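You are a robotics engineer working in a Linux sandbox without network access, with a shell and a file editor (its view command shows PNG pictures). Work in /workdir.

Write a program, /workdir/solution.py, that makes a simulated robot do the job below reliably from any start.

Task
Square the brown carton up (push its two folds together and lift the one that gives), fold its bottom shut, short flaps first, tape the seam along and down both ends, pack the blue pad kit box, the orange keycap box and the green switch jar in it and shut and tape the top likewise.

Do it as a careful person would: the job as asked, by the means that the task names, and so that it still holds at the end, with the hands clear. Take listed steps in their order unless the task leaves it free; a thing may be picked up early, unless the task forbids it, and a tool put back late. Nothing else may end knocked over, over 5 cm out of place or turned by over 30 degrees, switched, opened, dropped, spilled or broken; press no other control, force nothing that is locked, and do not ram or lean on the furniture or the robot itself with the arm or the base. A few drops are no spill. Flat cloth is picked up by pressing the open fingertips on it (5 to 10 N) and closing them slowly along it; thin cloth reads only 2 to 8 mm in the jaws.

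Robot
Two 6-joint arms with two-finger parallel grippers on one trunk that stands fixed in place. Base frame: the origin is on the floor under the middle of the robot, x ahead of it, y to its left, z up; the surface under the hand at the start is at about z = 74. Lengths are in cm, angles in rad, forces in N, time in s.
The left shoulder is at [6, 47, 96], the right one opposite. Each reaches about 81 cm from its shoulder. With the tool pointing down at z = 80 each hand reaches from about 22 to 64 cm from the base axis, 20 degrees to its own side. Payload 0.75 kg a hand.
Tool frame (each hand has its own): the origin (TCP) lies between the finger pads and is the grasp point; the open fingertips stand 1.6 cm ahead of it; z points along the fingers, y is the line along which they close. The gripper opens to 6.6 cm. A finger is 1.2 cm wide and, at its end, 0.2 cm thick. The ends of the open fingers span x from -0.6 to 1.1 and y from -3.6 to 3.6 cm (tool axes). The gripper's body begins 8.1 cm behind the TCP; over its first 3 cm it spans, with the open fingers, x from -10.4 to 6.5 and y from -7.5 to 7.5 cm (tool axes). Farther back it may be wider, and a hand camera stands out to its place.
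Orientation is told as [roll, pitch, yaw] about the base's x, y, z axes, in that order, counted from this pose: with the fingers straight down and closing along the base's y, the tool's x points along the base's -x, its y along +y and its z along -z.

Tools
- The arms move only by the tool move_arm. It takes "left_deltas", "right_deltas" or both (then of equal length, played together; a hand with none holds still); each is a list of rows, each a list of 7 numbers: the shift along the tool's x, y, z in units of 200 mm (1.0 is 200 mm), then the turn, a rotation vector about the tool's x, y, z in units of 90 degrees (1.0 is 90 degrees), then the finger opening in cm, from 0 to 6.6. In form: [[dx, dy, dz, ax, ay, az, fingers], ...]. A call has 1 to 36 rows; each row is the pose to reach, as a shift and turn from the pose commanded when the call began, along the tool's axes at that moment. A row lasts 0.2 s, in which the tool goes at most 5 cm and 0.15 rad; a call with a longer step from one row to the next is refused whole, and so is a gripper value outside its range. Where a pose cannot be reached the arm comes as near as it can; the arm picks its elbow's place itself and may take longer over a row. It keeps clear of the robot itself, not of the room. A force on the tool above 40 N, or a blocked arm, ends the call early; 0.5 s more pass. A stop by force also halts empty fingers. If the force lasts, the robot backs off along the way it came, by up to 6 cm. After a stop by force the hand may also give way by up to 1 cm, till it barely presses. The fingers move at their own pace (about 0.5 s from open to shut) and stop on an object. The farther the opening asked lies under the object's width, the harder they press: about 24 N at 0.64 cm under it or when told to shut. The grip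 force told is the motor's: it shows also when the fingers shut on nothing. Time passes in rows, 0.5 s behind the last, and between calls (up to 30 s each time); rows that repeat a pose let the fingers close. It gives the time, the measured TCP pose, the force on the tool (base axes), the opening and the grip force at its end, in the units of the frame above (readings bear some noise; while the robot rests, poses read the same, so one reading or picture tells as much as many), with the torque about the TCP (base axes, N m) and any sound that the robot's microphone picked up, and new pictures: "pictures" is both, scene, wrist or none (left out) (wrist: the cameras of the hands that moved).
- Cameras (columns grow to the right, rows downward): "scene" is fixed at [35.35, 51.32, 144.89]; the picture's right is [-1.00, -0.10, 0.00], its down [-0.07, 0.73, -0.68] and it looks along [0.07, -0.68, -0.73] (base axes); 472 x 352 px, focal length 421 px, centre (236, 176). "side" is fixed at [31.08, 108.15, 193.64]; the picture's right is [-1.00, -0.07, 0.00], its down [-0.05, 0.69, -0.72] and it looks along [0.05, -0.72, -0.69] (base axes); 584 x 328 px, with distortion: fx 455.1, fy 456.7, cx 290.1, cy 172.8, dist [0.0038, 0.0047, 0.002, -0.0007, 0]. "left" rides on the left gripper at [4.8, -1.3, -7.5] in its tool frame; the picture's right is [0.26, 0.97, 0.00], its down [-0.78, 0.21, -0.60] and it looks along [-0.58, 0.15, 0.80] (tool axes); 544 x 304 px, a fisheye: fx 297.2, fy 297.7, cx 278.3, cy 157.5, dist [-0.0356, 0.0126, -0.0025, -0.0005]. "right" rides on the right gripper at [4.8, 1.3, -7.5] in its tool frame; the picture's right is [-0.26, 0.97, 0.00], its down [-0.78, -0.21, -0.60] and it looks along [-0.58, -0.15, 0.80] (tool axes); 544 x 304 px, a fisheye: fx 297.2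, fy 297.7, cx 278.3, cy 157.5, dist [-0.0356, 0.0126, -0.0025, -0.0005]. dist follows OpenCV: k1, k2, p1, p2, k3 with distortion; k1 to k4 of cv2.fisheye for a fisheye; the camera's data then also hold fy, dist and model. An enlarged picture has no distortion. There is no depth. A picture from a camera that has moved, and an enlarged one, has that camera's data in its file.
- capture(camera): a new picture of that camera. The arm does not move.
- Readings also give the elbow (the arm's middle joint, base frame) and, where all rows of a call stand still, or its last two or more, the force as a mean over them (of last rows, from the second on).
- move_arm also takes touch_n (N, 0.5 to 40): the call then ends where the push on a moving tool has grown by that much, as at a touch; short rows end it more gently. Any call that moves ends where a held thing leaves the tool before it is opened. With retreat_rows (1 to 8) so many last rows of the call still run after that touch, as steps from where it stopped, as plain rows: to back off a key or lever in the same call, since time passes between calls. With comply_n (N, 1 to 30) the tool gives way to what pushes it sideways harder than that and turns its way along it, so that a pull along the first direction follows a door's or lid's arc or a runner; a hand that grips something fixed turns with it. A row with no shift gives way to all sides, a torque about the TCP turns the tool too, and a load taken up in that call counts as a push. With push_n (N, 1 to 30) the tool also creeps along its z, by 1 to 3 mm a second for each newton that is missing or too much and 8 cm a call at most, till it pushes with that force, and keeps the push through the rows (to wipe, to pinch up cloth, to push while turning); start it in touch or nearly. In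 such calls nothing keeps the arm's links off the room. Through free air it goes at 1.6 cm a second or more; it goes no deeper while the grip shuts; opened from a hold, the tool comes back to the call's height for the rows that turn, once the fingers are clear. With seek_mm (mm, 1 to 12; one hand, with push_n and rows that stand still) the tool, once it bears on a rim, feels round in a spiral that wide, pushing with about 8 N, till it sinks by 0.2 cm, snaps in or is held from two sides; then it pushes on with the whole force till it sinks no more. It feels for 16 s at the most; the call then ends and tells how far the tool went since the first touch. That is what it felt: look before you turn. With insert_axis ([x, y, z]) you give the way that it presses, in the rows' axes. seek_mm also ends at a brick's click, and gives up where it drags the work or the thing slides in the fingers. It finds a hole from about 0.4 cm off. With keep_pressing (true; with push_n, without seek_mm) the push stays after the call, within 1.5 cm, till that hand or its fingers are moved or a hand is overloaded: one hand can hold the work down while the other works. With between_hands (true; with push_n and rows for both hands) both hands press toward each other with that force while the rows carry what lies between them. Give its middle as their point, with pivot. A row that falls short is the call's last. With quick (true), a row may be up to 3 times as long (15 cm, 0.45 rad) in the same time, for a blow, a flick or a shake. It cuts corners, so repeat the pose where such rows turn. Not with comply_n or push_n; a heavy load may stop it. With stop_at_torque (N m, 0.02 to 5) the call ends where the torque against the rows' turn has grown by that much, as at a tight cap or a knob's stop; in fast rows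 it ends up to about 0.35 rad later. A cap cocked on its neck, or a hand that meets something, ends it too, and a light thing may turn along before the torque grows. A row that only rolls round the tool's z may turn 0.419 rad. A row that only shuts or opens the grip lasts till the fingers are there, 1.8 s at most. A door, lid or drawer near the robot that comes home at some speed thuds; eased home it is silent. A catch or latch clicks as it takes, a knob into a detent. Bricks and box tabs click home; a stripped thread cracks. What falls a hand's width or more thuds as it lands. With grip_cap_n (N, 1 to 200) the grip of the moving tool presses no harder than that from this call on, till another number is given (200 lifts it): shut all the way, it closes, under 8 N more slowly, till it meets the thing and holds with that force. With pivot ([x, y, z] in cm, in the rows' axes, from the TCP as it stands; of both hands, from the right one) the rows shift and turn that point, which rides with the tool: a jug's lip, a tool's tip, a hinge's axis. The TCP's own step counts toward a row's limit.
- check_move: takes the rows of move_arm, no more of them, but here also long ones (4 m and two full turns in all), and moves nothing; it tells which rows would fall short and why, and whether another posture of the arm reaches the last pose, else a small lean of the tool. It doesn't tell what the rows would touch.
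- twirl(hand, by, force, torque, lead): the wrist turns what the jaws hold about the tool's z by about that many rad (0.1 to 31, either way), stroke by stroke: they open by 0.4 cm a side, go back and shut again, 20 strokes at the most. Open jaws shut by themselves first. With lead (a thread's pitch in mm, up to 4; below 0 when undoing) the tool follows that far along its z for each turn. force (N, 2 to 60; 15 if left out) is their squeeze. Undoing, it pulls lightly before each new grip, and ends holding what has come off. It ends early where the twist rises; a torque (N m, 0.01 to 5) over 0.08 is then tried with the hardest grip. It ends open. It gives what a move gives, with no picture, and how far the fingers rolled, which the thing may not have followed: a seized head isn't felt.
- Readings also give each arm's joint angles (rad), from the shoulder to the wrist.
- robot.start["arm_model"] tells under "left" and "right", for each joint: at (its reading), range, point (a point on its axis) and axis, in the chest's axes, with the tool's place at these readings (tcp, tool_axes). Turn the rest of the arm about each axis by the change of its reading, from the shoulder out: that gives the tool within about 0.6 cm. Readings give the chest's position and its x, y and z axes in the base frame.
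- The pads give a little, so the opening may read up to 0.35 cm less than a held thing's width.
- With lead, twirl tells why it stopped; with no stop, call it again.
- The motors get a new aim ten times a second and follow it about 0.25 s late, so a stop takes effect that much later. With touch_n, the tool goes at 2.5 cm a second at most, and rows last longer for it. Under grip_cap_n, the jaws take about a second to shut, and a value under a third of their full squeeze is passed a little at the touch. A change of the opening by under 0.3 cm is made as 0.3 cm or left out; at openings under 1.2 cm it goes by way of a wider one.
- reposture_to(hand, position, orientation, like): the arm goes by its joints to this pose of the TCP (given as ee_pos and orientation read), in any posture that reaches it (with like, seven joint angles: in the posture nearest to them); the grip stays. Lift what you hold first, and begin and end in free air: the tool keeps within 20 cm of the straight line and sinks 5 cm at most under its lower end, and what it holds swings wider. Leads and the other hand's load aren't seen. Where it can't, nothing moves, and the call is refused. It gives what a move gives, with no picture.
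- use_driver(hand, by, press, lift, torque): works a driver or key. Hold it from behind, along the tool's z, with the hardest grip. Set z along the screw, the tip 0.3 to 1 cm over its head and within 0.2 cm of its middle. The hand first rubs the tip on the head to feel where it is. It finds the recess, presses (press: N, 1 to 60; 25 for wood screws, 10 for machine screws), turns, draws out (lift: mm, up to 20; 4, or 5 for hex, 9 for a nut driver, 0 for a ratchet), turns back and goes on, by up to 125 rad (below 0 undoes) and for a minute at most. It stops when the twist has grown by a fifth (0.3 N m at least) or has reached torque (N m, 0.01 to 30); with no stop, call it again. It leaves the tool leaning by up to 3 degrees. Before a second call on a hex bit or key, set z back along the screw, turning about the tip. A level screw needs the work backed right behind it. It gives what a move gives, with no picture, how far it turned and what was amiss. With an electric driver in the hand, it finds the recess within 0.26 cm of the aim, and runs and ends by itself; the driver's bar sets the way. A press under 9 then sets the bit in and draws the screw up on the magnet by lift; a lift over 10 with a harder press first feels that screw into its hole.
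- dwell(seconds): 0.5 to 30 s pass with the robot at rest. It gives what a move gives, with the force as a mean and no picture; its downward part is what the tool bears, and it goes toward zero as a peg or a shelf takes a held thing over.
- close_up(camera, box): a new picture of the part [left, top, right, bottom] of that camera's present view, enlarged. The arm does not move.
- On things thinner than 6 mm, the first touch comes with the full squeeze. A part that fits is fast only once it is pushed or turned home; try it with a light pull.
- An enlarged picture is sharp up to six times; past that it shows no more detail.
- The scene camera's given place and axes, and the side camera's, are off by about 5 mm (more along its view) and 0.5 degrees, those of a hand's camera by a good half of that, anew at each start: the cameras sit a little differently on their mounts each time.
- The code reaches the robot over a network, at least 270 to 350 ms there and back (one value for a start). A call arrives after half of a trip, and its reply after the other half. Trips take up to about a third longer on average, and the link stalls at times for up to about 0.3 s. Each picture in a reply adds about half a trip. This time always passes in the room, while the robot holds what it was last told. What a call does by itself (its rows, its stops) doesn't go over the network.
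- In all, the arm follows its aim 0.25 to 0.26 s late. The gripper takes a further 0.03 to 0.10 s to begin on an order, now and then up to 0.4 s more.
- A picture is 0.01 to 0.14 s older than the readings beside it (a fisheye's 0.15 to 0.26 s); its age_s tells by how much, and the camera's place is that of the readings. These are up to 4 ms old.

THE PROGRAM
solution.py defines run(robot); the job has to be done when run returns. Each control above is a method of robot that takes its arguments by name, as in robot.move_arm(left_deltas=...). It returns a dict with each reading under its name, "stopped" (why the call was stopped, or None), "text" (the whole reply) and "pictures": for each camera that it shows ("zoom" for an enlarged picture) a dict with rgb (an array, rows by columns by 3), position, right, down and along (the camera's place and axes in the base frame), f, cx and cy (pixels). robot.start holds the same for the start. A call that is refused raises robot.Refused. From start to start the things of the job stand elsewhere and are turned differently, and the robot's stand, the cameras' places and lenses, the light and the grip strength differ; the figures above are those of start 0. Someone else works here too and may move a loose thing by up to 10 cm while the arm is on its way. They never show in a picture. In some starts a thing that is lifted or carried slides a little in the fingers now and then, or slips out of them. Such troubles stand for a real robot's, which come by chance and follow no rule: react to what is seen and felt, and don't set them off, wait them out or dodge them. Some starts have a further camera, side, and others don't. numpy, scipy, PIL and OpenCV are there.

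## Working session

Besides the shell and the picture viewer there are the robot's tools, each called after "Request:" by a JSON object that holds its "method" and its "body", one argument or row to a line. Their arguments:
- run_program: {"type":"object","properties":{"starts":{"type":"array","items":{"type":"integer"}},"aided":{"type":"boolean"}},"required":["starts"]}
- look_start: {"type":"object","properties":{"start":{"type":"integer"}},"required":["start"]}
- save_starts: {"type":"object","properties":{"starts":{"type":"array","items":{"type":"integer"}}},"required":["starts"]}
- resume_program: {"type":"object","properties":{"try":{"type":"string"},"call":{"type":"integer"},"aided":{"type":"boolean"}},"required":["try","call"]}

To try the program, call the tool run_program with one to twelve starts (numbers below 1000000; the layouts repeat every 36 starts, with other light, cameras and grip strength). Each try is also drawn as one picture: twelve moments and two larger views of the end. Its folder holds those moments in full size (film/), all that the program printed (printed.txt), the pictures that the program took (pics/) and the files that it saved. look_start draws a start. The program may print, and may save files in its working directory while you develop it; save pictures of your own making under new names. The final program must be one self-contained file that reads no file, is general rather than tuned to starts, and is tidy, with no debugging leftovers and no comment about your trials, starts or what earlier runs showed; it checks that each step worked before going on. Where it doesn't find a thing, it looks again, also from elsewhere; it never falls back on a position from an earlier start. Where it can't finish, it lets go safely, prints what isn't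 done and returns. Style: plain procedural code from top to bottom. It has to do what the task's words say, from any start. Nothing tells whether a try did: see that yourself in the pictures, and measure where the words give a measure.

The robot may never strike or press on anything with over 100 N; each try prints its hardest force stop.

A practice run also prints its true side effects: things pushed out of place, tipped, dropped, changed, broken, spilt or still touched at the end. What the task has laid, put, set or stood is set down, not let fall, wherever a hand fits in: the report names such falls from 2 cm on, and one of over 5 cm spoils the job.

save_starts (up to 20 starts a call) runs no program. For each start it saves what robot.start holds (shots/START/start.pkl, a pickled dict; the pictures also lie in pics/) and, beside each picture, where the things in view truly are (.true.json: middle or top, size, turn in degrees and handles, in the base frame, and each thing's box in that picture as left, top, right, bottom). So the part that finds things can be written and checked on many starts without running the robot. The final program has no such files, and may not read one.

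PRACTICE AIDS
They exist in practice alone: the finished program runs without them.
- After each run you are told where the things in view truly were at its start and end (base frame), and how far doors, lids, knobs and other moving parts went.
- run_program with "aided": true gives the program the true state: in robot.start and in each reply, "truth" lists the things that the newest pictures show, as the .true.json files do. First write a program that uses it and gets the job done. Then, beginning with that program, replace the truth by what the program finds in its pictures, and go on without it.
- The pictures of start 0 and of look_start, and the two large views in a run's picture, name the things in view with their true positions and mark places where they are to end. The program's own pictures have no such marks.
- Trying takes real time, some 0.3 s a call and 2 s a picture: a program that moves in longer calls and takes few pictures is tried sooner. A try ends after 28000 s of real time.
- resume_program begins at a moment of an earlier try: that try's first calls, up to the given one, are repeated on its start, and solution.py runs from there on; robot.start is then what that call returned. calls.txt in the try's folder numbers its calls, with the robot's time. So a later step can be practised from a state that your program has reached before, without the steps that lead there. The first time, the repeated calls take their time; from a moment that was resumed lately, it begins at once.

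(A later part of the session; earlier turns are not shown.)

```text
truly, at the start (base frame, cm): brown carton middle [37.3, -19.0, 74.2], turned -90.0 degrees; blue pad kit box middle [27.0, 1.2, 75.9], turned -17.0 degrees; brown carton inside top [32.8, -19.0, 81.8], turned -90.0 degrees; orange keycap box middle [38.9, 9.5, 75.3], turned -95.0 degrees; green switch jar middle [50.3, 4.0, 76.2], turned -90.0 degrees; brown carton back wall middle [37.3, -34.0, 75.1], turned to 178.0 degrees (shut 90.0, open 0.0); brown carton back bottom flap middle [28.4, -34.0, 75.1], turned to 0.0 degrees (shut 90.0, open 0.0); brown carton back top flap middle [46.2, -34.0, 75.1], turned to 0.0 degrees (shut 90.0, open 0.0); brown carton front bottom flap middle [28.4, -19.0, 74.2], turned to 0.0 degrees (shut 90.0, open 0.0); brown carton left wall middle [37.3, -15.5, 74.8], turned to 2.0 degrees (shut 90.0, open 0.0); brown carton left bottom flap middle [28.8, -15.5, 74.8], turned to 0.0 degrees (shut 90.0, open 0.0); brown carton front top flap middle [46.2, -19.0, 74.2], turned to 0.0 degrees (shut 90.0, open 0.0); brown carton left top flap middle [45.8, -15.5, 74.8], turned to 0.0 degrees (shut 90.0, open 0.0); red tape gun middle [39.3, -57.0, 76.9], turned -10.0 degrees; leaflet middle [68.3, -25.0, 87.3], turned -90.0 degrees; green plug middle [38.4, 33.5, 74.5], turned -90.0 degrees
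truly, at the end (base frame, cm): brown carton middle [38.4, 6.0, 79.2], turned -15.0 degrees; blue pad kit box middle [42.2, -2.9, 76.6], turned 77.0 degrees; orange keycap box middle [30.1, 0.2, 76.0], turned 77.0 degrees; green switch jar middle [36.1, 0.4, 76.6], turned 35.0 degrees; green cable middle [28.8, 38.5, 74.3]; brown carton front top flap middle [37.4, 2.3, 84.3], turned to 90.3 degrees (shut 90.0, open 0.0); green plug middle [38.4, 33.5, 74.5], turned -90.0 degrees; brown carton left top flap middle [29.5, 0.5, 83.9], turned to 90.0 degrees (shut 90.0, open 0.0); brown carton back top flap middle [35.8, -5.3, 84.3], turned to 90.3 degrees (shut 90.0, open 0.0); brown carton back wall middle [34.9, -8.9, 79.2], turned to 91.7 degrees (shut 90.0, open 0.0); brown carton left wall middle [25.8, 1.4, 79.2], turned to 88.3 degrees (shut 90.0, open 0.0); green plug middle [38.4, 43.5, 74.5], turned -90.0 degrees; second keyboard half middle [49.8, 38.7, 76.1], turned -90.0 degrees; blue plug middle [38.1, 48.2, 74.4], turned -90.0 degrees; brown carton right top flap middle [43.7, -3.4, 83.9], turned to 90.0 degrees (shut 90.0, open 0.0); red tape gun middle [38.6, -57.5, 76.9], turned -9.0 degrees
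truly, parts that move: brown carton back wall turns from 90 (shut) to 0 (open) degrees: 178 at the start, 45 to 178 on the way, 91.7 at the end; brown carton back bottom flap turns from 90 (shut) to 0 (open) degrees: 0 at the start, -2.6 to 90.3 on the way, 90 at the end; brown carton back top flap turns from 90 (shut) to 0 (open) degrees: 0 at the start, -67.5 to 90.3 on the way, 90.3 at the end; brown carton front bottom flap turns from 90 (shut) to 0 (open) degrees: 0 at the start, -3.3 to 90.3 on the way, 90 at the end; brown carton left wall turns from 90 (shut) to 0 (open) degrees: 2 at the start, 2 to 135 on the way, 88.3 at the end; brown carton left bottom flap turns from 90 (shut) to 0 (open) degrees: 0 at the start, 0 to 146.9 on the way, 89.7 at the end; brown carton front top flap turns from 90 (shut) to 0 (open) degrees: 0 at the start, -64 to 90.3 on the way, 90.3 at the end; brown carton left top flap turns from 90 (shut) to 0 (open) degrees: 0 at the start, -2.3 to 146.5 on the way, 90 at the end
The carton is packed, shut and taped.

start 255: the program ran to its end; ended at 2101 s after 1201 calls; force stops 0; side effects: none; picture: runs/112_start255/film.png
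truly, at the start (base frame, cm): brown carton middle [36.3, -21.1, 74.2], turned -78.0 degrees; blue pad kit box middle [26.2, 10.4, 75.9], turned -55.0 degrees; brown carton inside top [32.0, -22.1, 81.8], turned -78.0 degrees; orange keycap box middle [39.9, 3.9, 75.3], turned 55.0 degrees; green switch jar middle [50.4, 4.8, 76.2], turned -115.0 degrees; brown carton back wall middle [39.5, -35.8, 75.1], turned to 178.0 degrees (shut 90.0, open 0.0); brown carton back top flap middle [48.2, -33.9, 75.1], turned to 0.0 degrees (shut 90.0, open 0.0); brown carton back bottom flap middle [30.8, -37.7, 75.1], turned to 0.0 degrees (shut 90.0, open 0.0); brown carton left wall middle [35.6, -17.7, 74.8], turned to 2.0 degrees (shut 90.0, open 0.0); brown carton front top flap middle [45.0, -19.3, 74.2], turned to 0.0 degrees (shut 90.0, open 0.0); brown carton left top flap middle [43.9, -15.9, 74.8], turned to 0.0 degrees (shut 90.0, open 0.0); brown carton front bottom flap middle [27.6, -23.0, 74.2], turned to 0.0 degrees (shut 90.0, open 0.0); brown carton left bottom flap middle [27.3, -19.5, 74.8], turned to 0.0 degrees (shut 90.0, open 0.0); leaflet middle [67.5, -21.1, 87.3], turned -96.0 degrees; red tape gun middle [39.8, -55.5, 76.9], turned -18.0 degrees; green plug middle [38.4, 33.5, 74.5], turned -90.0 degrees
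truly, at the end (base frame, cm): brown carton middle [38.8, 5.0, 79.2], turned -19.0 degrees; blue pad kit box middle [42.7, -4.4, 76.6], turned 70.0 degrees; orange keycap box middle [30.5, -1.2, 76.0], turned -109.0 degrees; green switch jar middle [36.1, -0.6, 76.6], turned 6.0 degrees; green cable middle [28.8, 38.5, 74.3]; green plug middle [38.4, 33.5, 74.5], turned -90.0 degrees; brown carton left top flap middle [29.3, 0.2, 83.9], turned to 90.0 degrees (shut 90.0, open 0.0); brown carton back top flap middle [34.9, -5.8, 84.3], turned to 90.2 degrees (shut 90.0, open 0.0); brown carton front top flap middle [37.6, 1.4, 84.3], turned to 90.3 degrees (shut 90.0, open 0.0); brown carton back wall middle [33.7, -9.4, 79.2], turned to 89.8 degrees (shut 90.0, open 0.0); green plug middle [38.4, 43.5, 74.5], turned -90.0 degrees; brown carton left wall middle [25.7, 1.5, 79.2], turned to 90.2 degrees (shut 90.0, open 0.0); brown carton right top flap middle [43.2, -4.6, 83.9], turned to 90.0 degrees (shut 90.0, open 0.0); second keyboard half middle [49.8, 38.7, 76.1], turned -90.0 degrees; blue plug middle [38.1, 48.2, 74.4], turned -90.0 degrees; brown carton left bottom flap middle [29.3, 0.2, 74.5], turned to 89.7 degrees (shut 90.0, open 0.0)
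truly, parts that move: brown carton back wall turns from 90 (shut) to 0 (open) degrees: 178 at the start, 45 to 178 on the way, 89.8 at the end; brown carton back top flap turns from 90 (shut) to 0 (open) degrees: 0 at the start, -74.1 to 90.2 on the way, 90.2 at the end; brown carton back bottom flap turns from 90 (shut) to 0 (open) degrees: 0 at the start, -3.8 to 90.4 on the way, 90 at the end; brown carton left wall turns from 90 (shut) to 0 (open) degrees: 2 at the start, 2 to 135 on the way, 90.2 at the end; brown carton front top flap turns from 90 (shut) to 0 (open) degrees: 0 at the start, -66.9 to 90.3 on the way, 90.3 at the end; brown carton left top flap turns from 90 (shut) to 0 (open) degrees: 0 at the start, -2.4 to 136.4 on the way, 90 at the end; brown carton front bottom flap turns from 90 (shut) to 0 (open) degrees: 0 at the start, -4.1 to 90.4 on the way, 90 at the end; brown carton left bottom flap turns from 90 (shut) to 0 (open) degrees: 0 at the start, 0 to 143 on the way, 89.7 at the end
The carton is packed, shut and taped.

start 256: the program ran to its end; ended at 1353 s after 752 calls; force stops 1, the hardest at 47 N; side effects: kit box was dropped, not set down; blue pad kit box was let fall 68 cm into its place; picture: runs/112_start256/film.png
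truly, at the start (base frame, cm): brown carton middle [48.6, -23.3, 74.2], turned -118.0 degrees; blue pad kit box middle [36.0, 4.7, 75.9], turned -84.0 degrees; brown carton inside top [44.7, -21.2, 81.8], turned -118.0 degrees; orange keycap box middle [46.4, 7.5, 75.3], turned -100.0 degrees; green switch jar middle [57.5, 4.5, 76.2], turned -88.0 degrees; brown carton back bottom flap middle [33.7, -32.3, 75.1], turned to 0.0 degrees (shut 90.0, open 0.0); brown carton front bottom flap middle [40.8, -19.1, 74.2], turned to 0.0 degrees (shut 90.0, open 0.0); brown carton left bottom flap middle [42.8, -16.2, 74.8], turned to 0.0 degrees (shut 90.0, open 0.0); brown carton back wall middle [41.5, -36.5, 75.1], turned to 178.0 degrees (shut 90.0, open 0.0); brown carton left wall middle [50.3, -20.2, 74.8], turned to 2.0 degrees (shut 90.0, open 0.0); brown carton back top flap middle [49.3, -40.7, 75.1], turned to 0.0 degrees (shut 90.0, open 0.0); brown carton left top flap middle [57.7, -24.2, 74.8], turned to 0.0 degrees (shut 90.0, open 0.0); brown carton front top flap middle [56.4, -27.5, 74.2], turned to 0.0 degrees (shut 90.0, open 0.0); green plug middle [48.4, 33.5, 74.5], turned -90.0 degrees
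truly, at the end (base frame, cm): brown carton middle [33.9, -35.7, 79.2], turned -180.0 degrees; blue pad kit box middle [9.8, -19.6, 6.5], turned 43.0 degrees; brown carton inside top [33.8, -28.0, 74.8], turned -180.0 degrees; orange keycap box middle [51.0, 21.2, 75.3], turned -89.0 degrees; green switch jar middle [58.4, 28.9, 76.3], turned -57.0 degrees; brown carton right top flap middle [22.3, -28.1, 87.7], turned to -0.0 degrees (shut 90.0, open 0.0); brown carton front top flap middle [33.9, -38.0, 87.4], turned to -36.6 degrees (shut 90.0, open 0.0); brown carton back top flap middle [33.1, -18.2, 87.4], turned to -35.1 degrees (shut 90.0, open 0.0); brown carton left top flap middle [44.7, -27.9, 87.7], turned to 0.0 degrees (shut 90.0, open 0.0); brown carton right wall middle [22.3, -28.1, 79.2], turned to 87.6 degrees (shut 90.0, open 0.0); brown carton back wall middle [33.1, -20.3, 79.2], turned to 92.4 degrees (shut 90.0, open 0.0); brown carton right bottom flap middle [26.1, -27.9, 74.6], turned to 89.8 degrees (shut 90.0, open 0.0); brown carton left wall middle [44.7, -27.9, 79.2], turned to 87.6 degrees (shut 90.0, open 0.0); brown carton front bottom flap middle [33.9, -31.9, 74.2], turned to 90.1 degrees (shut 90.0, open 0.0); brown carton back bottom flap middle [33.2, -24.2, 74.2], turned to 90.1 degrees (shut 90.0, open 0.0); brown carton left bottom flap middle [40.9, -28.1, 74.6], turned to 89.8 degrees (shut 90.0, open 0.0)
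truly, parts that move: brown carton back bottom flap turns from 90 (shut) to 0 (open) degrees: 0 at the start, -5.4 to 90.3 on the way, 90.1 at the end; brown carton front bottom flap turns from 90 (shut) to 0 (open) degrees: 0 at the start, -4.7 to 90.3 on the way, 90.1 at the end; brown carton left bottom flap turns from 90 (shut) to 0 (open) degrees: 0 at the start, 0 to 148.8 on the way, 89.8 at the end; brown carton back wall turns from 90 (shut) to 0 (open) degrees: 178 at the start, 45 to 178 on the way, 92.4 at the end; brown carton left wall turns from 90 (shut) to 0 (open) degrees: 2 at the start, 2 to 135 on the way, 87.6 at the end; brown carton back top flap turns from 90 (shut) to 0 (open) degrees: 0 at the start, -76 to 5.9 on the way, -35.1 at the end; brown carton left top flap turns from 90 (shut) to 0 (open) degrees: 0 at the start, 0 to 0 on the way, 0 at the end; brown carton front top flap turns from 90 (shut) to 0 (open) degrees: 0 at the start, -72.9 to 3.8 on the way, -36.6 at the end
Not done: the blue pad kit box is not found, and the steps after that are not done

start 257: the program ran to its end; ended at 1961 s after 1101 calls; force stops 0; side effects: none; picture: runs/112_start257/film.png
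truly, at the start (base frame, cm): brown carton middle [36.0, -18.3, 74.2], turned -83.0 degrees; blue pad kit box middle [28.0, 12.1, 75.9], turned 65.0 degrees; brown carton inside top [31.6, -18.9, 81.8], turned -83.0 degrees; orange keycap box middle [39.2, 3.7, 75.3], turned 95.0 degrees; green switch jar middle [46.9, 8.1, 76.2], turned -68.0 degrees; brown carton back wall middle [37.7, -33.2, 75.1], turned to 178.0 degrees (shut 90.0, open 0.0); brown carton back top flap middle [46.6, -32.2, 75.1], turned to 0.0 degrees (shut 90.0, open 0.0); brown carton back bottom flap middle [28.9, -34.3, 75.1], turned to 0.0 degrees (shut 90.0, open 0.0); brown carton front top flap middle [44.8, -17.3, 74.2], turned to 0.0 degrees (shut 90.0, open 0.0); brown carton left bottom flap middle [27.2, -15.8, 74.8], turned to 0.0 degrees (shut 90.0, open 0.0); brown carton left wall middle [35.6, -14.9, 74.8], turned to 2.0 degrees (shut 90.0, open 0.0); brown carton left top flap middle [44.0, -13.9, 74.8], turned to 0.0 degrees (shut 90.0, open 0.0); leaflet middle [66.0, -17.8, 87.3], turned -102.0 degrees; brown carton front bottom flap middle [27.2, -19.4, 74.2], turned to 0.0 degrees (shut 90.0, open 0.0); red tape gun middle [47.8, -56.2, 76.9], turned -25.0 degrees
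truly, at the end (base frame, cm): brown carton middle [37.7, 5.2, 79.2], turned -10.0 degrees; blue pad kit box middle [43.3, -3.2, 76.6], turned -99.0 degrees; orange keycap box middle [30.8, -1.2, 76.0], turned -100.0 degrees; brown carton front top flap middle [37.1, 1.4, 84.3], turned to 90.3 degrees (shut 90.0, open 0.0); brown carton left top flap middle [29.4, -1.1, 83.9], turned to 90.0 degrees (shut 90.0, open 0.0); green plug middle [38.4, 38.5, 74.5], turned -90.0 degrees; green cable middle [28.8, 43.5, 74.3]; brown carton back top flap middle [36.2, -6.3, 84.3], turned to 90.3 degrees (shut 90.0, open 0.0); brown carton back wall middle [35.6, -10.0, 79.2], turned to 91.6 degrees (shut 90.0, open 0.0); brown carton left wall middle [25.6, -0.6, 79.2], turned to 88.4 degrees (shut 90.0, open 0.0); green plug middle [38.4, 48.5, 74.5], turned -90.0 degrees; brown carton right top flap middle [43.9, -3.7, 83.9], turned to 90.0 degrees (shut 90.0, open 0.0); second keyboard half middle [49.8, 43.7, 76.1], turned -90.0 degrees; brown carton front bottom flap middle [37.1, 1.4, 74.2], turned to 90.0 degrees (shut 90.0, open 0.0); brown carton left bottom flap middle [29.4, -1.1, 74.5], turned to 89.7 degrees (shut 90.0, open 0.0); blue plug middle [38.1, 53.2, 74.4], turned -90.0 degrees
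truly, parts that move: brown carton back wall turns from 90 (shut) to 0 (open) degrees: 178 at the start, 45 to 178 on the way, 91.6 at the end; brown carton back top flap turns from 90 (shut) to 0 (open) degrees: 0 at the start, -70.1 to 90.3 on the way, 90.3 at the end; brown carton back bottom flap turns from 90 (shut) to 0 (open) degrees: 0 at the start, -6.8 to 90.3 on the way, 90 at the end; brown carton front top flap turns from 90 (shut) to 0 (open) degrees: 0 at the start, -70.7 to 90.3 on the way, 90.3 at the end; brown carton left bottom flap turns from 90 (shut) to 0 (open) degrees: 0 at the start, 0 to 153 on the way, 89.7 at the end; brown carton left wall turns from 90 (shut) to 0 (open) degrees: 2 at the start, 2 to 135 on the way, 88.4 at the end; brown carton left top flap turns from 90 (shut) to 0 (open) degrees: 0 at the start, 0 to 149.1 on the way, 90 at the end; brown carton front bottom flap turns from 90 (shut) to 0 (open) degrees: 0 at the start, -6.2 to 90.3 on the way, 90 at the end
The carton is packed, shut and taped.

start 258: the program ran to its end; ended at 1761 s after 1015 calls; force stops 0; side effects: blue pad kit box was let fall 5 cm into its place; picture: runs/112_start258/film.png
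truly, at the start (base frame, cm): brown carton middle [47.3, -4.0, 74.2], turned -90.0 degrees; blue pad kit box middle [37.4, 24.0, 75.9], turned 142.0 degrees; brown carton inside top [42.8, -4.0, 81.8], turned -90.0 degrees; orange keycap box middle [49.8, 21.0, 75.3], turned -90.0 degrees; green switch jar middle [60.3, 19.0, 76.2], turned -90.0 degrees; brown carton left bottom flap middle [38.8, -0.5, 74.8], turned to 0.0 degrees (shut 90.0, open 0.0); brown carton front bottom flap middle [38.4, -4.0, 74.2], turned to 0.0 degrees (shut 90.0, open 0.0); brown carton back bottom flap middle [38.4, -19.0, 75.1], turned to 0.0 degrees (shut 90.0, open 0.0); brown carton left wall middle [47.3, -0.5, 74.8], turned to 2.0 degrees (shut 90.0, open 0.0); brown carton back wall middle [47.3, -19.0, 75.1], turned to 178.0 degrees (shut 90.0, open 0.0); green plug middle [48.4, 48.5, 74.5], turned -90.0 degrees; brown carton right wall middle [47.3, -22.5, 74.4], turned to 2.0 degrees (shut 90.0, open 0.0); green cable middle [38.8, 53.5, 74.3]; brown carton left top flap middle [55.8, -0.5, 74.8], turned to 0.0 degrees (shut 90.0, open 0.0); brown carton front top flap middle [56.2, -4.0, 74.2], turned to 0.0 degrees (shut 90.0, open 0.0); brown carton back top flap middle [56.2, -19.0, 75.1], turned to 0.0 degrees (shut 90.0, open 0.0)
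truly, at the end (base frame, cm): brown carton middle [29.3, -47.0, 79.2], turned -179.0 degrees; blue pad kit box middle [28.7, -24.4, 75.9], turned -93.0 degrees; brown carton inside top [29.2, -39.4, 74.8], turned -179.0 degrees; orange keycap box middle [51.0, 24.4, 75.3], turned 46.0 degrees; green switch jar middle [60.3, 19.0, 76.2], turned -90.0 degrees; brown carton back top flap middle [28.8, -30.0, 87.7], turned to -25.7 degrees (shut 90.0, open 0.0); brown carton right top flap middle [17.8, -39.5, 87.7], turned to -0.0 degrees (shut 90.0, open 0.0); brown carton left top flap middle [40.2, -39.2, 87.7], turned to 0.0 degrees (shut 90.0, open 0.0); brown carton front top flap middle [29.3, -49.0, 87.6], turned to -31.5 degrees (shut 90.0, open 0.0); brown carton back wall middle [28.8, -31.7, 79.2], turned to 91.2 degrees (shut 90.0, open 0.0); brown carton right wall middle [17.8, -39.5, 79.2], turned to 88.8 degrees (shut 90.0, open 0.0); brown carton left wall middle [40.2, -39.2, 79.2], turned to 88.8 degrees (shut 90.0, open 0.0); brown carton back bottom flap middle [28.8, -35.5, 74.2], turned to 90.1 degrees (shut 90.0, open 0.0); brown carton right bottom flap middle [21.7, -39.4, 74.5], turned to 89.8 degrees (shut 90.0, open 0.0); brown carton left bottom flap middle [36.4, -39.3, 74.5], turned to 89.8 degrees (shut 90.0, open 0.0); brown carton front bottom flap middle [29.2, -43.2, 74.2], turned to 90.1 degrees (shut 90.0, open 0.0)
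truly, parts that move: brown carton left bottom flap turns from 90 (shut) to 0 (open) degrees: 0 at the start, 0 to 149.5 on the way, 89.8 at the end; brown carton front bottom flap turns from 90 (shut) to 0 (open) degrees: 0 at the start, -6.1 to 90.3 on the way, 90.1 at the end; brown carton back bottom flap turns from 90 (shut) to 0 (open) degrees: 0 at the start, -4.8 to 90.3 on the way, 90.1 at the end; brown carton left wall turns from 90 (shut) to 0 (open) degrees: 2 at the start, 2 to 135 on the way, 88.8 at the end; brown carton back wall turns from 90 (shut) to 0 (open) degrees: 178 at the start, 45 to 178 on the way, 91.2 at the end; brown carton right wall turns from 90 (shut) to 0 (open) degrees: 2 at the start, 2 to 135 on the way, 88.8 at the end; brown carton left top flap turns from 90 (shut) to 0 (open) degrees: 0 at the start, 0 to 0 on the way, 0 at the end; brown carton front top flap turns from 90 (shut) to 0 (open) degrees: 0 at the start, -66.7 to 3.5 on the way, -31.5 at the end
Not done: the blue pad kit box is not packed, and the steps after that are not done

start 259: the program ran to its end; ended at 2120 s after 1160 calls; force stops 3, the hardest at 47 N; side effects: none; picture: runs/112_start259/film.png
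truly, at the start (base frame, cm): brown carton middle [37.3, -19.0, 74.2], turned -90.0 degrees; blue pad kit box middle [26.1, 2.5, 75.9], turned -118.0 degrees; brown carton inside top [32.8, -19.0, 81.8], turned -90.0 degrees; orange keycap box middle [42.1, 8.0, 75.3], turned 95.0 degrees; green switch jar middle [50.3, 4.0, 76.2], turned -90.0 degrees; brown carton left wall middle [37.3, -15.5, 74.8], turned to 2.0 degrees (shut 90.0, open 0.0); brown carton left bottom flap middle [28.8, -15.5, 74.8], turned to 0.0 degrees (shut 90.0, open 0.0); brown carton front bottom flap middle [28.4, -19.0, 74.2], turned to 0.0 degrees (shut 90.0, open 0.0); brown carton back wall middle [37.3, -34.0, 75.1], turned to 178.0 degrees (shut 90.0, open 0.0); brown carton back bottom flap middle [28.4, -34.0, 75.1], turned to 0.0 degrees (shut 90.0, open 0.0); brown carton left top flap middle [45.8, -15.5, 74.8], turned to 0.0 degrees (shut 90.0, open 0.0); brown carton front top flap middle [46.2, -19.0, 74.2], turned to 0.0 degrees (shut 90.0, open 0.0); brown carton back top flap middle [46.2, -34.0, 75.1], turned to 0.0 degrees (shut 90.0, open 0.0); brown carton right wall middle [37.3, -37.5, 74.4], turned to 2.0 degrees (shut 90.0, open 0.0); brown carton right bottom flap middle [28.8, -37.5, 74.4], turned to -0.0 degrees (shut 90.0, open 0.0); leaflet middle [68.3, -25.0, 87.3], turned -90.0 degrees
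truly, at the end (base frame, cm): brown carton middle [37.9, 5.1, 79.2], turned -10.0 degrees; blue pad kit box middle [42.7, -3.2, 76.6], turned 80.0 degrees; orange keycap box middle [30.3, -0.3, 76.0], turned -100.0 degrees; green switch jar middle [36.8, -0.1, 76.6], turned 56.0 degrees; brown carton front top flap middle [37.3, 1.4, 84.3], turned to 90.3 degrees (shut 90.0, open 0.0); brown carton back top flap middle [35.9, -6.2, 84.3], turned to 89.4 degrees (shut 90.0, open 0.0); brown carton left top flap middle [29.3, -1.2, 83.9], turned to 90.0 degrees (shut 90.0, open 0.0); brown carton back wall middle [35.2, -10.0, 79.2], turned to 90.0 degrees (shut 90.0, open 0.0); brown carton left wall middle [25.6, -0.5, 79.2], turned to 90.0 degrees (shut 90.0, open 0.0); second keyboard half middle [49.8, 38.7, 76.1], turned -90.0 degrees; brown carton right top flap middle [43.8, -3.7, 83.9], turned to 90.0 degrees (shut 90.0, open 0.0); red tape gun middle [38.3, -56.8, 76.9], turned -7.0 degrees; brown carton front bottom flap middle [37.3, 1.4, 74.2], turned to 90.0 degrees (shut 90.0, open 0.0); brown carton left bottom flap middle [29.3, -1.2, 74.5], turned to 89.7 degrees (shut 90.0, open 0.0); brown carton back bottom flap middle [35.9, -6.2, 74.2], turned to 90.0 degrees (shut 90.0, open 0.0)
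truly, parts that move: brown carton left wall turns from 90 (shut) to 0 (open) degrees: 2 at the start, 2 to 135 on the way, 90 at the end; brown carton left bottom flap turns from 90 (shut) to 0 (open) degrees: 0 at the start, 0 to 152.7 on the way, 89.7 at the end; brown carton front bottom flap turns from 90 (shut) to 0 (open) degrees: 0 at the start, -1.8 to 90.3 on the way, 90 at the end; brown carton back wall turns from 90 (shut) to 0 (open) degrees: 178 at the start, 45 to 178 on the way, 90 at the end; brown carton back bottom flap turns from 90 (shut) to 0 (open) degrees: 0 at the start, -1.2 to 90.3 on the way, 90 at the end; brown carton left top flap turns from 90 (shut) to 0 (open) degrees: 0 at the start, 0 to 146 on the way, 90 at the end; brown carton front top flap turns from 90 (shut) to 0 (open) degrees: 0 at the start, -65.9 to 90.5 on the way, 90.3 at the end; brown carton back top flap turns from 90 (shut) to 0 (open) degrees: 0 at the start, -67.4 to 90.5 on the way, 89.4 at the end
The carton is packed, shut and taped.
```

```bash
cd /workdir; for s in 235 256 258; do echo "#### $s"; grep '^edge' runs/112_start$s/log.txt; sed -n '/squeeze l/,$p' runs/112_start$s/log.txt | cut -c1-170 | head -62; done
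```

```text
#### 235
edge 33.2 33
  squeeze l p=[44.2  4.6 83.8] err=[ 2.2  1.9 -0.1] F=[-4. 13.  4.] o=3.04 g=0.0
  squeeze r p=[ 38.1 -12.7  83.8] err=[ 0.7 -1.1  0. ] F=[ -9. -16.   8.] o=3.02 g=1.6
  turned l p=[46.4  6.8 85.7] err=[ 2.2  2.2 -0.6] F=[-8. 12.  4.] o=3.07 g=0.8
  turned r p=[ 41.3 -11.4  86.1] err=[ 0.9 -1.4 -0.3] F=[ -7. -14.   7.] o=2.99 g=0.2
  down l p=[46.8  7.  81.5] err=[ 2.5  2.4 -0.2] F=[-6. 14.  6.] o=3.07 g=1.3
  down r p=[ 41.  -11.   81.7] err=[ 0.6 -1.  -0.2] F=[ -7. -13.   7.] o=2.99 g=0.2
  #41 standing [ 44.3  -1.8 -33.9  92.6   0.3   1.6   0.4   2.1] share 0.75
   still taped? 0.13631057739257812
placed? [5.6 0.7] -17
  #42 standing [ 38.4  -2.7 -15.2  92.5   0.2   0.7   0.7   2.1] share 0.82
placed? [-0.3 -0.2] 2
== flipped call 558 t=1025
  #43 standing [ 38.1  -3.8 -15.8  92.7   0.1   1.2 -36.3 -33.4] share 0.70
== spread call 583 t=1061
  #44 blue  (array([44.4, 26.2]), -1, 5.4) None
  #45 blue  (array([44.9, 25.7]), -4, 5.4) None
  #46 blue  (array([44.7, 25.8]), -4, 5.4) None
  took blue l p=[46.1 26.2 78.5] err=[ 0.1  0.4 -0.1] F=[ 1.  0. -8.] o=5.43 g=9.5
  in l p=[32.3 -3.2 79.4] err=[ 0.1  0.2 -0.3] F=[ 10. -12.  -7.] o=5.41 g=9.2
  down l p=[32.  -3.2 78.5] err=[-0.2  0.1  0.2] F=[-9. 14.  2.] o=5.41 g=9.8
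  #47 standing [ 31.   -1.6   3.7  85.2 -18.2  14.4 -17.4 -31. ] share 0.18
  #48 standing [ 30.3  -1.3 -21.9  82.5  10.9  14.5  -5.8  27.4] share 0.15
  #49 standing [ 32.4   2.2 -41.2 104.8 -32.9   6.2  12.9  12.4] share 0.19
END ['the carton does not stand as it should, and the steps after that are not done']
#### 256
edge 28.7 28
  squeeze l p=[40.3  3.8 83.8] err=[ 2.   1.8 -0.1] F=[-4. 16.  6.] o=2.94 g=0.0
  squeeze r p=[ 36.3 -13.7  83.8] err=[ 1.  -1.3  0. ] F=[ -8. -16.   8.] o=2.94 g=0.1
  turned l p=[41.1  6.2 86. ] err=[ 1.7  1.8 -0.2] F=[-5. 12.  5.] o=2.98 g=0.0
  turned r p=[ 37.2 -11.2  86. ] err=[ 0.9 -1.3 -0.4] F=[ -6. -12.   5.] o=2.98 g=0.4
  down l p=[41.5  6.3 81.5] err=[ 2.   1.9 -0.3] F=[-4. 12.  6.] o=2.98 g=0.1
  down r p=[ 37.  -10.9  81.4] err=[ 0.8 -1.  -0.4] F=[ -6. -13.   7.] o=2.98 g=0.6
  #47 standing [ 40.8  -2.7 -18.3  92.1   0.2   0.9   1.1   0.4] share 0.91
   still taped? 0.019375354051589966
placed? [ 4.8 -0.2] -4
  #48 standing [ 36.   -3.1 -13.9  92.1   0.1   0.1   0.8   0.9] share 0.76
placed? [ 0.  -0.6] 1
== flipped call 637 t=1169
  #49 standing [ 34.6  -8.9 -14.2  92.1  -0.1   1.4 -24.9   0.5] share 0.71
  #50 standing [ 34.6 -10.4 -15.2  92.4  -0.6   1.6 -37.2 -36.4] share 0.71
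== spread call 683 t=1239
  #51 blue  (array([37.4, 27.3]), 6, 5.4) None
  #52 blue  (array([37.3, 26.1]), 3, 5.4) None
  #53 blue  (array([37.3, 26.2]), 3, 5.4) None
  took blue l p=[38.5 26.6 78.1] err=[-0.1  0.3 -0.5] F=[-0. -0. -8.] o=5.42 g=10.0
  in l p=[ 28.6 -10.3  79.9] err=[-0.1 -0.2  0.2] F=[-6. 10. -1.] o=5.33 g=9.7
  down l p=[ 28.5 -10.3  78.6] err=[-0.2 -0.2  0.3] F=[-8. 14.  2.] o=5.33 g=10.4
  TEXT 711 heard: thud
  LIMIT 711 left ['far'] [ 29.9 -10.4  81.3] [1.04, 1.12, 0.6, 0.44, 1.32, -0.87] 59.4
  #54 standing [ 30.9 -21.5  -7.7  98.7  -0.7  -3.   90.  -35.9] share 0.19
  #55 standing [ 33.2 -27.7   0.7  90.9   1.8  -1.3 -33.5 -36.5] share 0.64
   left ['blue', 'oran', 'gree'] {}
     inside blue [0. 0. 0.]
END ['the blue pad kit box is not found, and the steps after that are not done']
#### 258
edge 28.7 28
  squeeze l p=[41.4  3.5 84.1] err=[2.4 1.9 0.1] F=[-4. 16.  6.] o=3.0 g=0.2
  squeeze r p=[ 35.2 -15.3  83.7] err=[ 1.  -1.1 -0. ] F=[ -7. -15.   2.] o=2.96 g=0.0
  turned l p=[42.1  7.2 86.7] err=[2.4 1.9 0.5] F=[-2. 13.  5.] o=3.02 g=0.9
  turned r p=[ 36.6 -11.8  85.8] err=[ 0.5 -1.1 -0.6] F=[ -8. -14.   4.] o=3.0 g=1.6
  down l p=[42.6  7.3 82.9] err=[2.9 2.  1.1] F=[-3. 14. 11.] o=3.11 g=3.3
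  down r p=[ 36.6 -11.5  82.2] err=[ 0.5 -0.8  0.1] F=[ -9. -13.   9.] o=2.94 g=0.1
  #43 standing [ 38.5  -2.7 -12.6  91.1  -0.    0.8   1.3  -0.6] share 0.80
   still taped? 0.019796758890151978
placed? [ 2.5 -0.2] 2
  #44 standing [ 36.1  -2.4 -14.8  91.1  -0.3   0.9   1.4  -0.8] share 0.77
placed? [0.1 0.1] 0
== flipped call 593 t=1054
  #45 standing [ 36.1  -2.8 -15.2  91.3   0.2   1.  -34.4 -30.9] share 0.76
== spread call 615 t=1086
  #46 blue  (array([38.9, 31.3]), 135, 5.4) None
  #47 blue  (array([38.8, 31.6]), 137, 5.4) None
  #48 blue  (array([38.9, 31.7]), 137, 5.4) None
  took blue l p=[39.8 30.6 78.3] err=[-0.1 -0.2 -0.4] F=[ 2. -2. -7.] o=5.38 g=9.9
  in l p=[30.6 -2.3 79.2] err=[ 0.4  0.1 -0.5] F=[  9. -13.  -5.] o=5.33 g=10.0
  down l p=[30.6 -2.6 79. ] err=[ 0.4 -0.2  0.7] F=[-1.  3.  5.] o=5.33 g=10.1
  #49 standing [ 30.8 -14.9   7.2  88.1  11.5   1.9  19.2 -37. ] share 0.21
  #50 standing [ 29.4 -17.8 -28.2  81.8 -10.  -61.3   5.9 -56.9] share 0.13
  #51 standing [ 32.8 -20.9   7.4  91.3  -0.3   0.8 -33.8 -29.5] share 0.72
   left ['blue', 'oran', 'gree'] {}
     inside blue [0. 0. 0.]
  #57 blue  (array([30.1, -1.2]), 80, 5.4) None
  #58 blue  (array([29.8, -1.1]), 80, 5.4) None
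  #59 blue  (array([29.8, -1. ]), 81, 5.4) None
  took blue l p=[29.5 -1.1 77.5] err=[-0.2  0.3 -1.1] F=[ 1. -1. -6.] o=5.38 g=10.0
aside blue [29.8 -1. ] [36.  20.4]
  #60 blue  (array([35.9, 18.9]), 91, 5.4) None
  #61 blue  (array([36. , 18.8]), 93, 5.4) None
  #62 blue  (array([36. , 18.9]), 93, 5.4) None
  took blue l p=[36.  17.6 78.1] err=[-0.1 -0.  -0.5] F=[ 2. -3. -8.] o=5.38 g=9.0
  LIMIT 718 left ['far'] [ 34.5 -17.9  99.2] [1.05, 0.94, 0.51, 0.49, 0.97, -0.6] 59.8
  LIMIT 719 left ['far'] [ 30.2 -22.5  97.2] [1.12, 1.06, 0.41, 0.58, 0.86, -0.6] 60.2
  LIMIT 720 left ['far'] [ 30.2 -22.5  94.5] [1.12, 1.05, 0.53, 0.63, 0.78, -0.68] 59.8
  LIMIT 721 left ['far'] [ 30.2 -22.5  94.5] [1.12, 1.05, 0.53, 0.63, 0.78, -0.68] 59.8
  LIMIT 722 left ['far'] [ 30.2 -22.5  94.5] [1.12, 1.05, 0.53, 0.63, 0.78, -0.68] 59.8
  LIMIT 723 left ['far'] [ 30.2 -22.5  93.5] [1.12, 1.05, 0.56, 0.65, 0.75, -0.71] 59.6
  LIMIT 725 left [1] [ 30.2 -22.5  82.5] [1.12, 1.18, 0.66, 0.86, 0.58, -0.97] 59.0
  in l p=[ 30.5 -23.1  83.8] err=[ 0.2 -0.5  2.3] F=[-6. 13.  6.] o=5.33 g=9.7
  LIMIT 726 left [1] [ 30.2 -22.4  82.6] [1.12, 1.17, 0.67, 0.86, 0.58, -0.98] 58.9
  in l p=[ 30.2 -22.2  83.6] err=[ 0.  -0.5  2.1] F=[-6. 13.  6.] o=5.33 g=9.8
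  LIMIT 729 left ['far'] [ 30.3 -22.9  88.3] [1.12, 1.12, 0.59, 0.73, 0.67, -0.81] 59.4
  LIMIT 730 left ['far'] [ 30.3 -23.3  89.5] [1.13, 1.14, 0.5, 0.68, 0.72, -0.74] 59.9
  LIMIT 730 left [1, 'far'] [ 30.3 -23.3  86.5] [1.13, 1.18, 0.53, 0.73, 0.67, -0.81] 59.7
  LIMIT 731 left [1, 'far'] [ 30.3 -23.3  84.5] [1.13, 1.21, 0.54, 0.76, 0.64, -0.85] 59.7
  in l p=[ 30.2 -23.8  83.9] err=[-0.1 -0.5  2.4] F=[-4.  8.  5.] o=5.33 g=9.8
  LIMIT 732 left [1, 'far'] [ 30.3 -23.   82.6] [1.13, 1.22, 0.57, 0.8, 0.61, -0.9] 59.5
  LIMIT 732 left [1] [ 30.3 -22.8  83.8] [1.12, 1.18, 0.61, 0.8, 0.62, -0.9] 59.3
  in l p=[ 30.2 -21.6  83.7] err=[ 0.2 -0.5  2.2] F=[-7. 13.  5.] o=5.33 g=10.0
  LIMIT 737 left [1] [ 30.2 -22.5  82.5] [1.12, 1.18, 0.66, 0.86, 0.58, -0.97] 59.0
  in l p=[ 30.1 -23.1  83.6] err=[-0.1 -0.5  2.1] F=[-6. 12.  6.] o=5.33 g=10.2
  LIMIT 738 left [1] [ 30.2 -22.7  82. ] [1.12, 1.2, 0.65, 0.88, 0.57, -0.99] 59.0
  down l p=[ 30.1 -23.2  83.8] err=[-0.1 -0.1  0.1] F=[ 1. -2. -6.] o=5.33 g=9.2
  LIMIT 739 left [1] [ 30.1 -23.1  83.6] [1.13, 1.18, 0.64, 0.88, 0.57, -0.99] 59.1
  LIMIT 740 left ['far'] [ 31.3 -22.9  86.6] [1.11, 1.16, 0.58, 0.8, 0.64, -0.9] 59.5
  LIMIT 741 left ['far'] [ 29.3 -22.7  97.5] [1.14, 1.03, 0.46, 0.59, 0.84, -0.6] 60.0
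  LIMIT 742 left ['far'] [ 29.3 -22.7  99.7] [1.13, 0.95, 0.59, 0.67, 0.74, -0.71] 59.4
  #63 standing [ 26.4 -35.5  -4.9  88.6  23.3  -2.7   7.3 -51.3] share 0.25
  #64 standing [ 27.9 -39.5   0.4  87.4 -60.   -3.6 -12.5 -53.6] share 0.43
```

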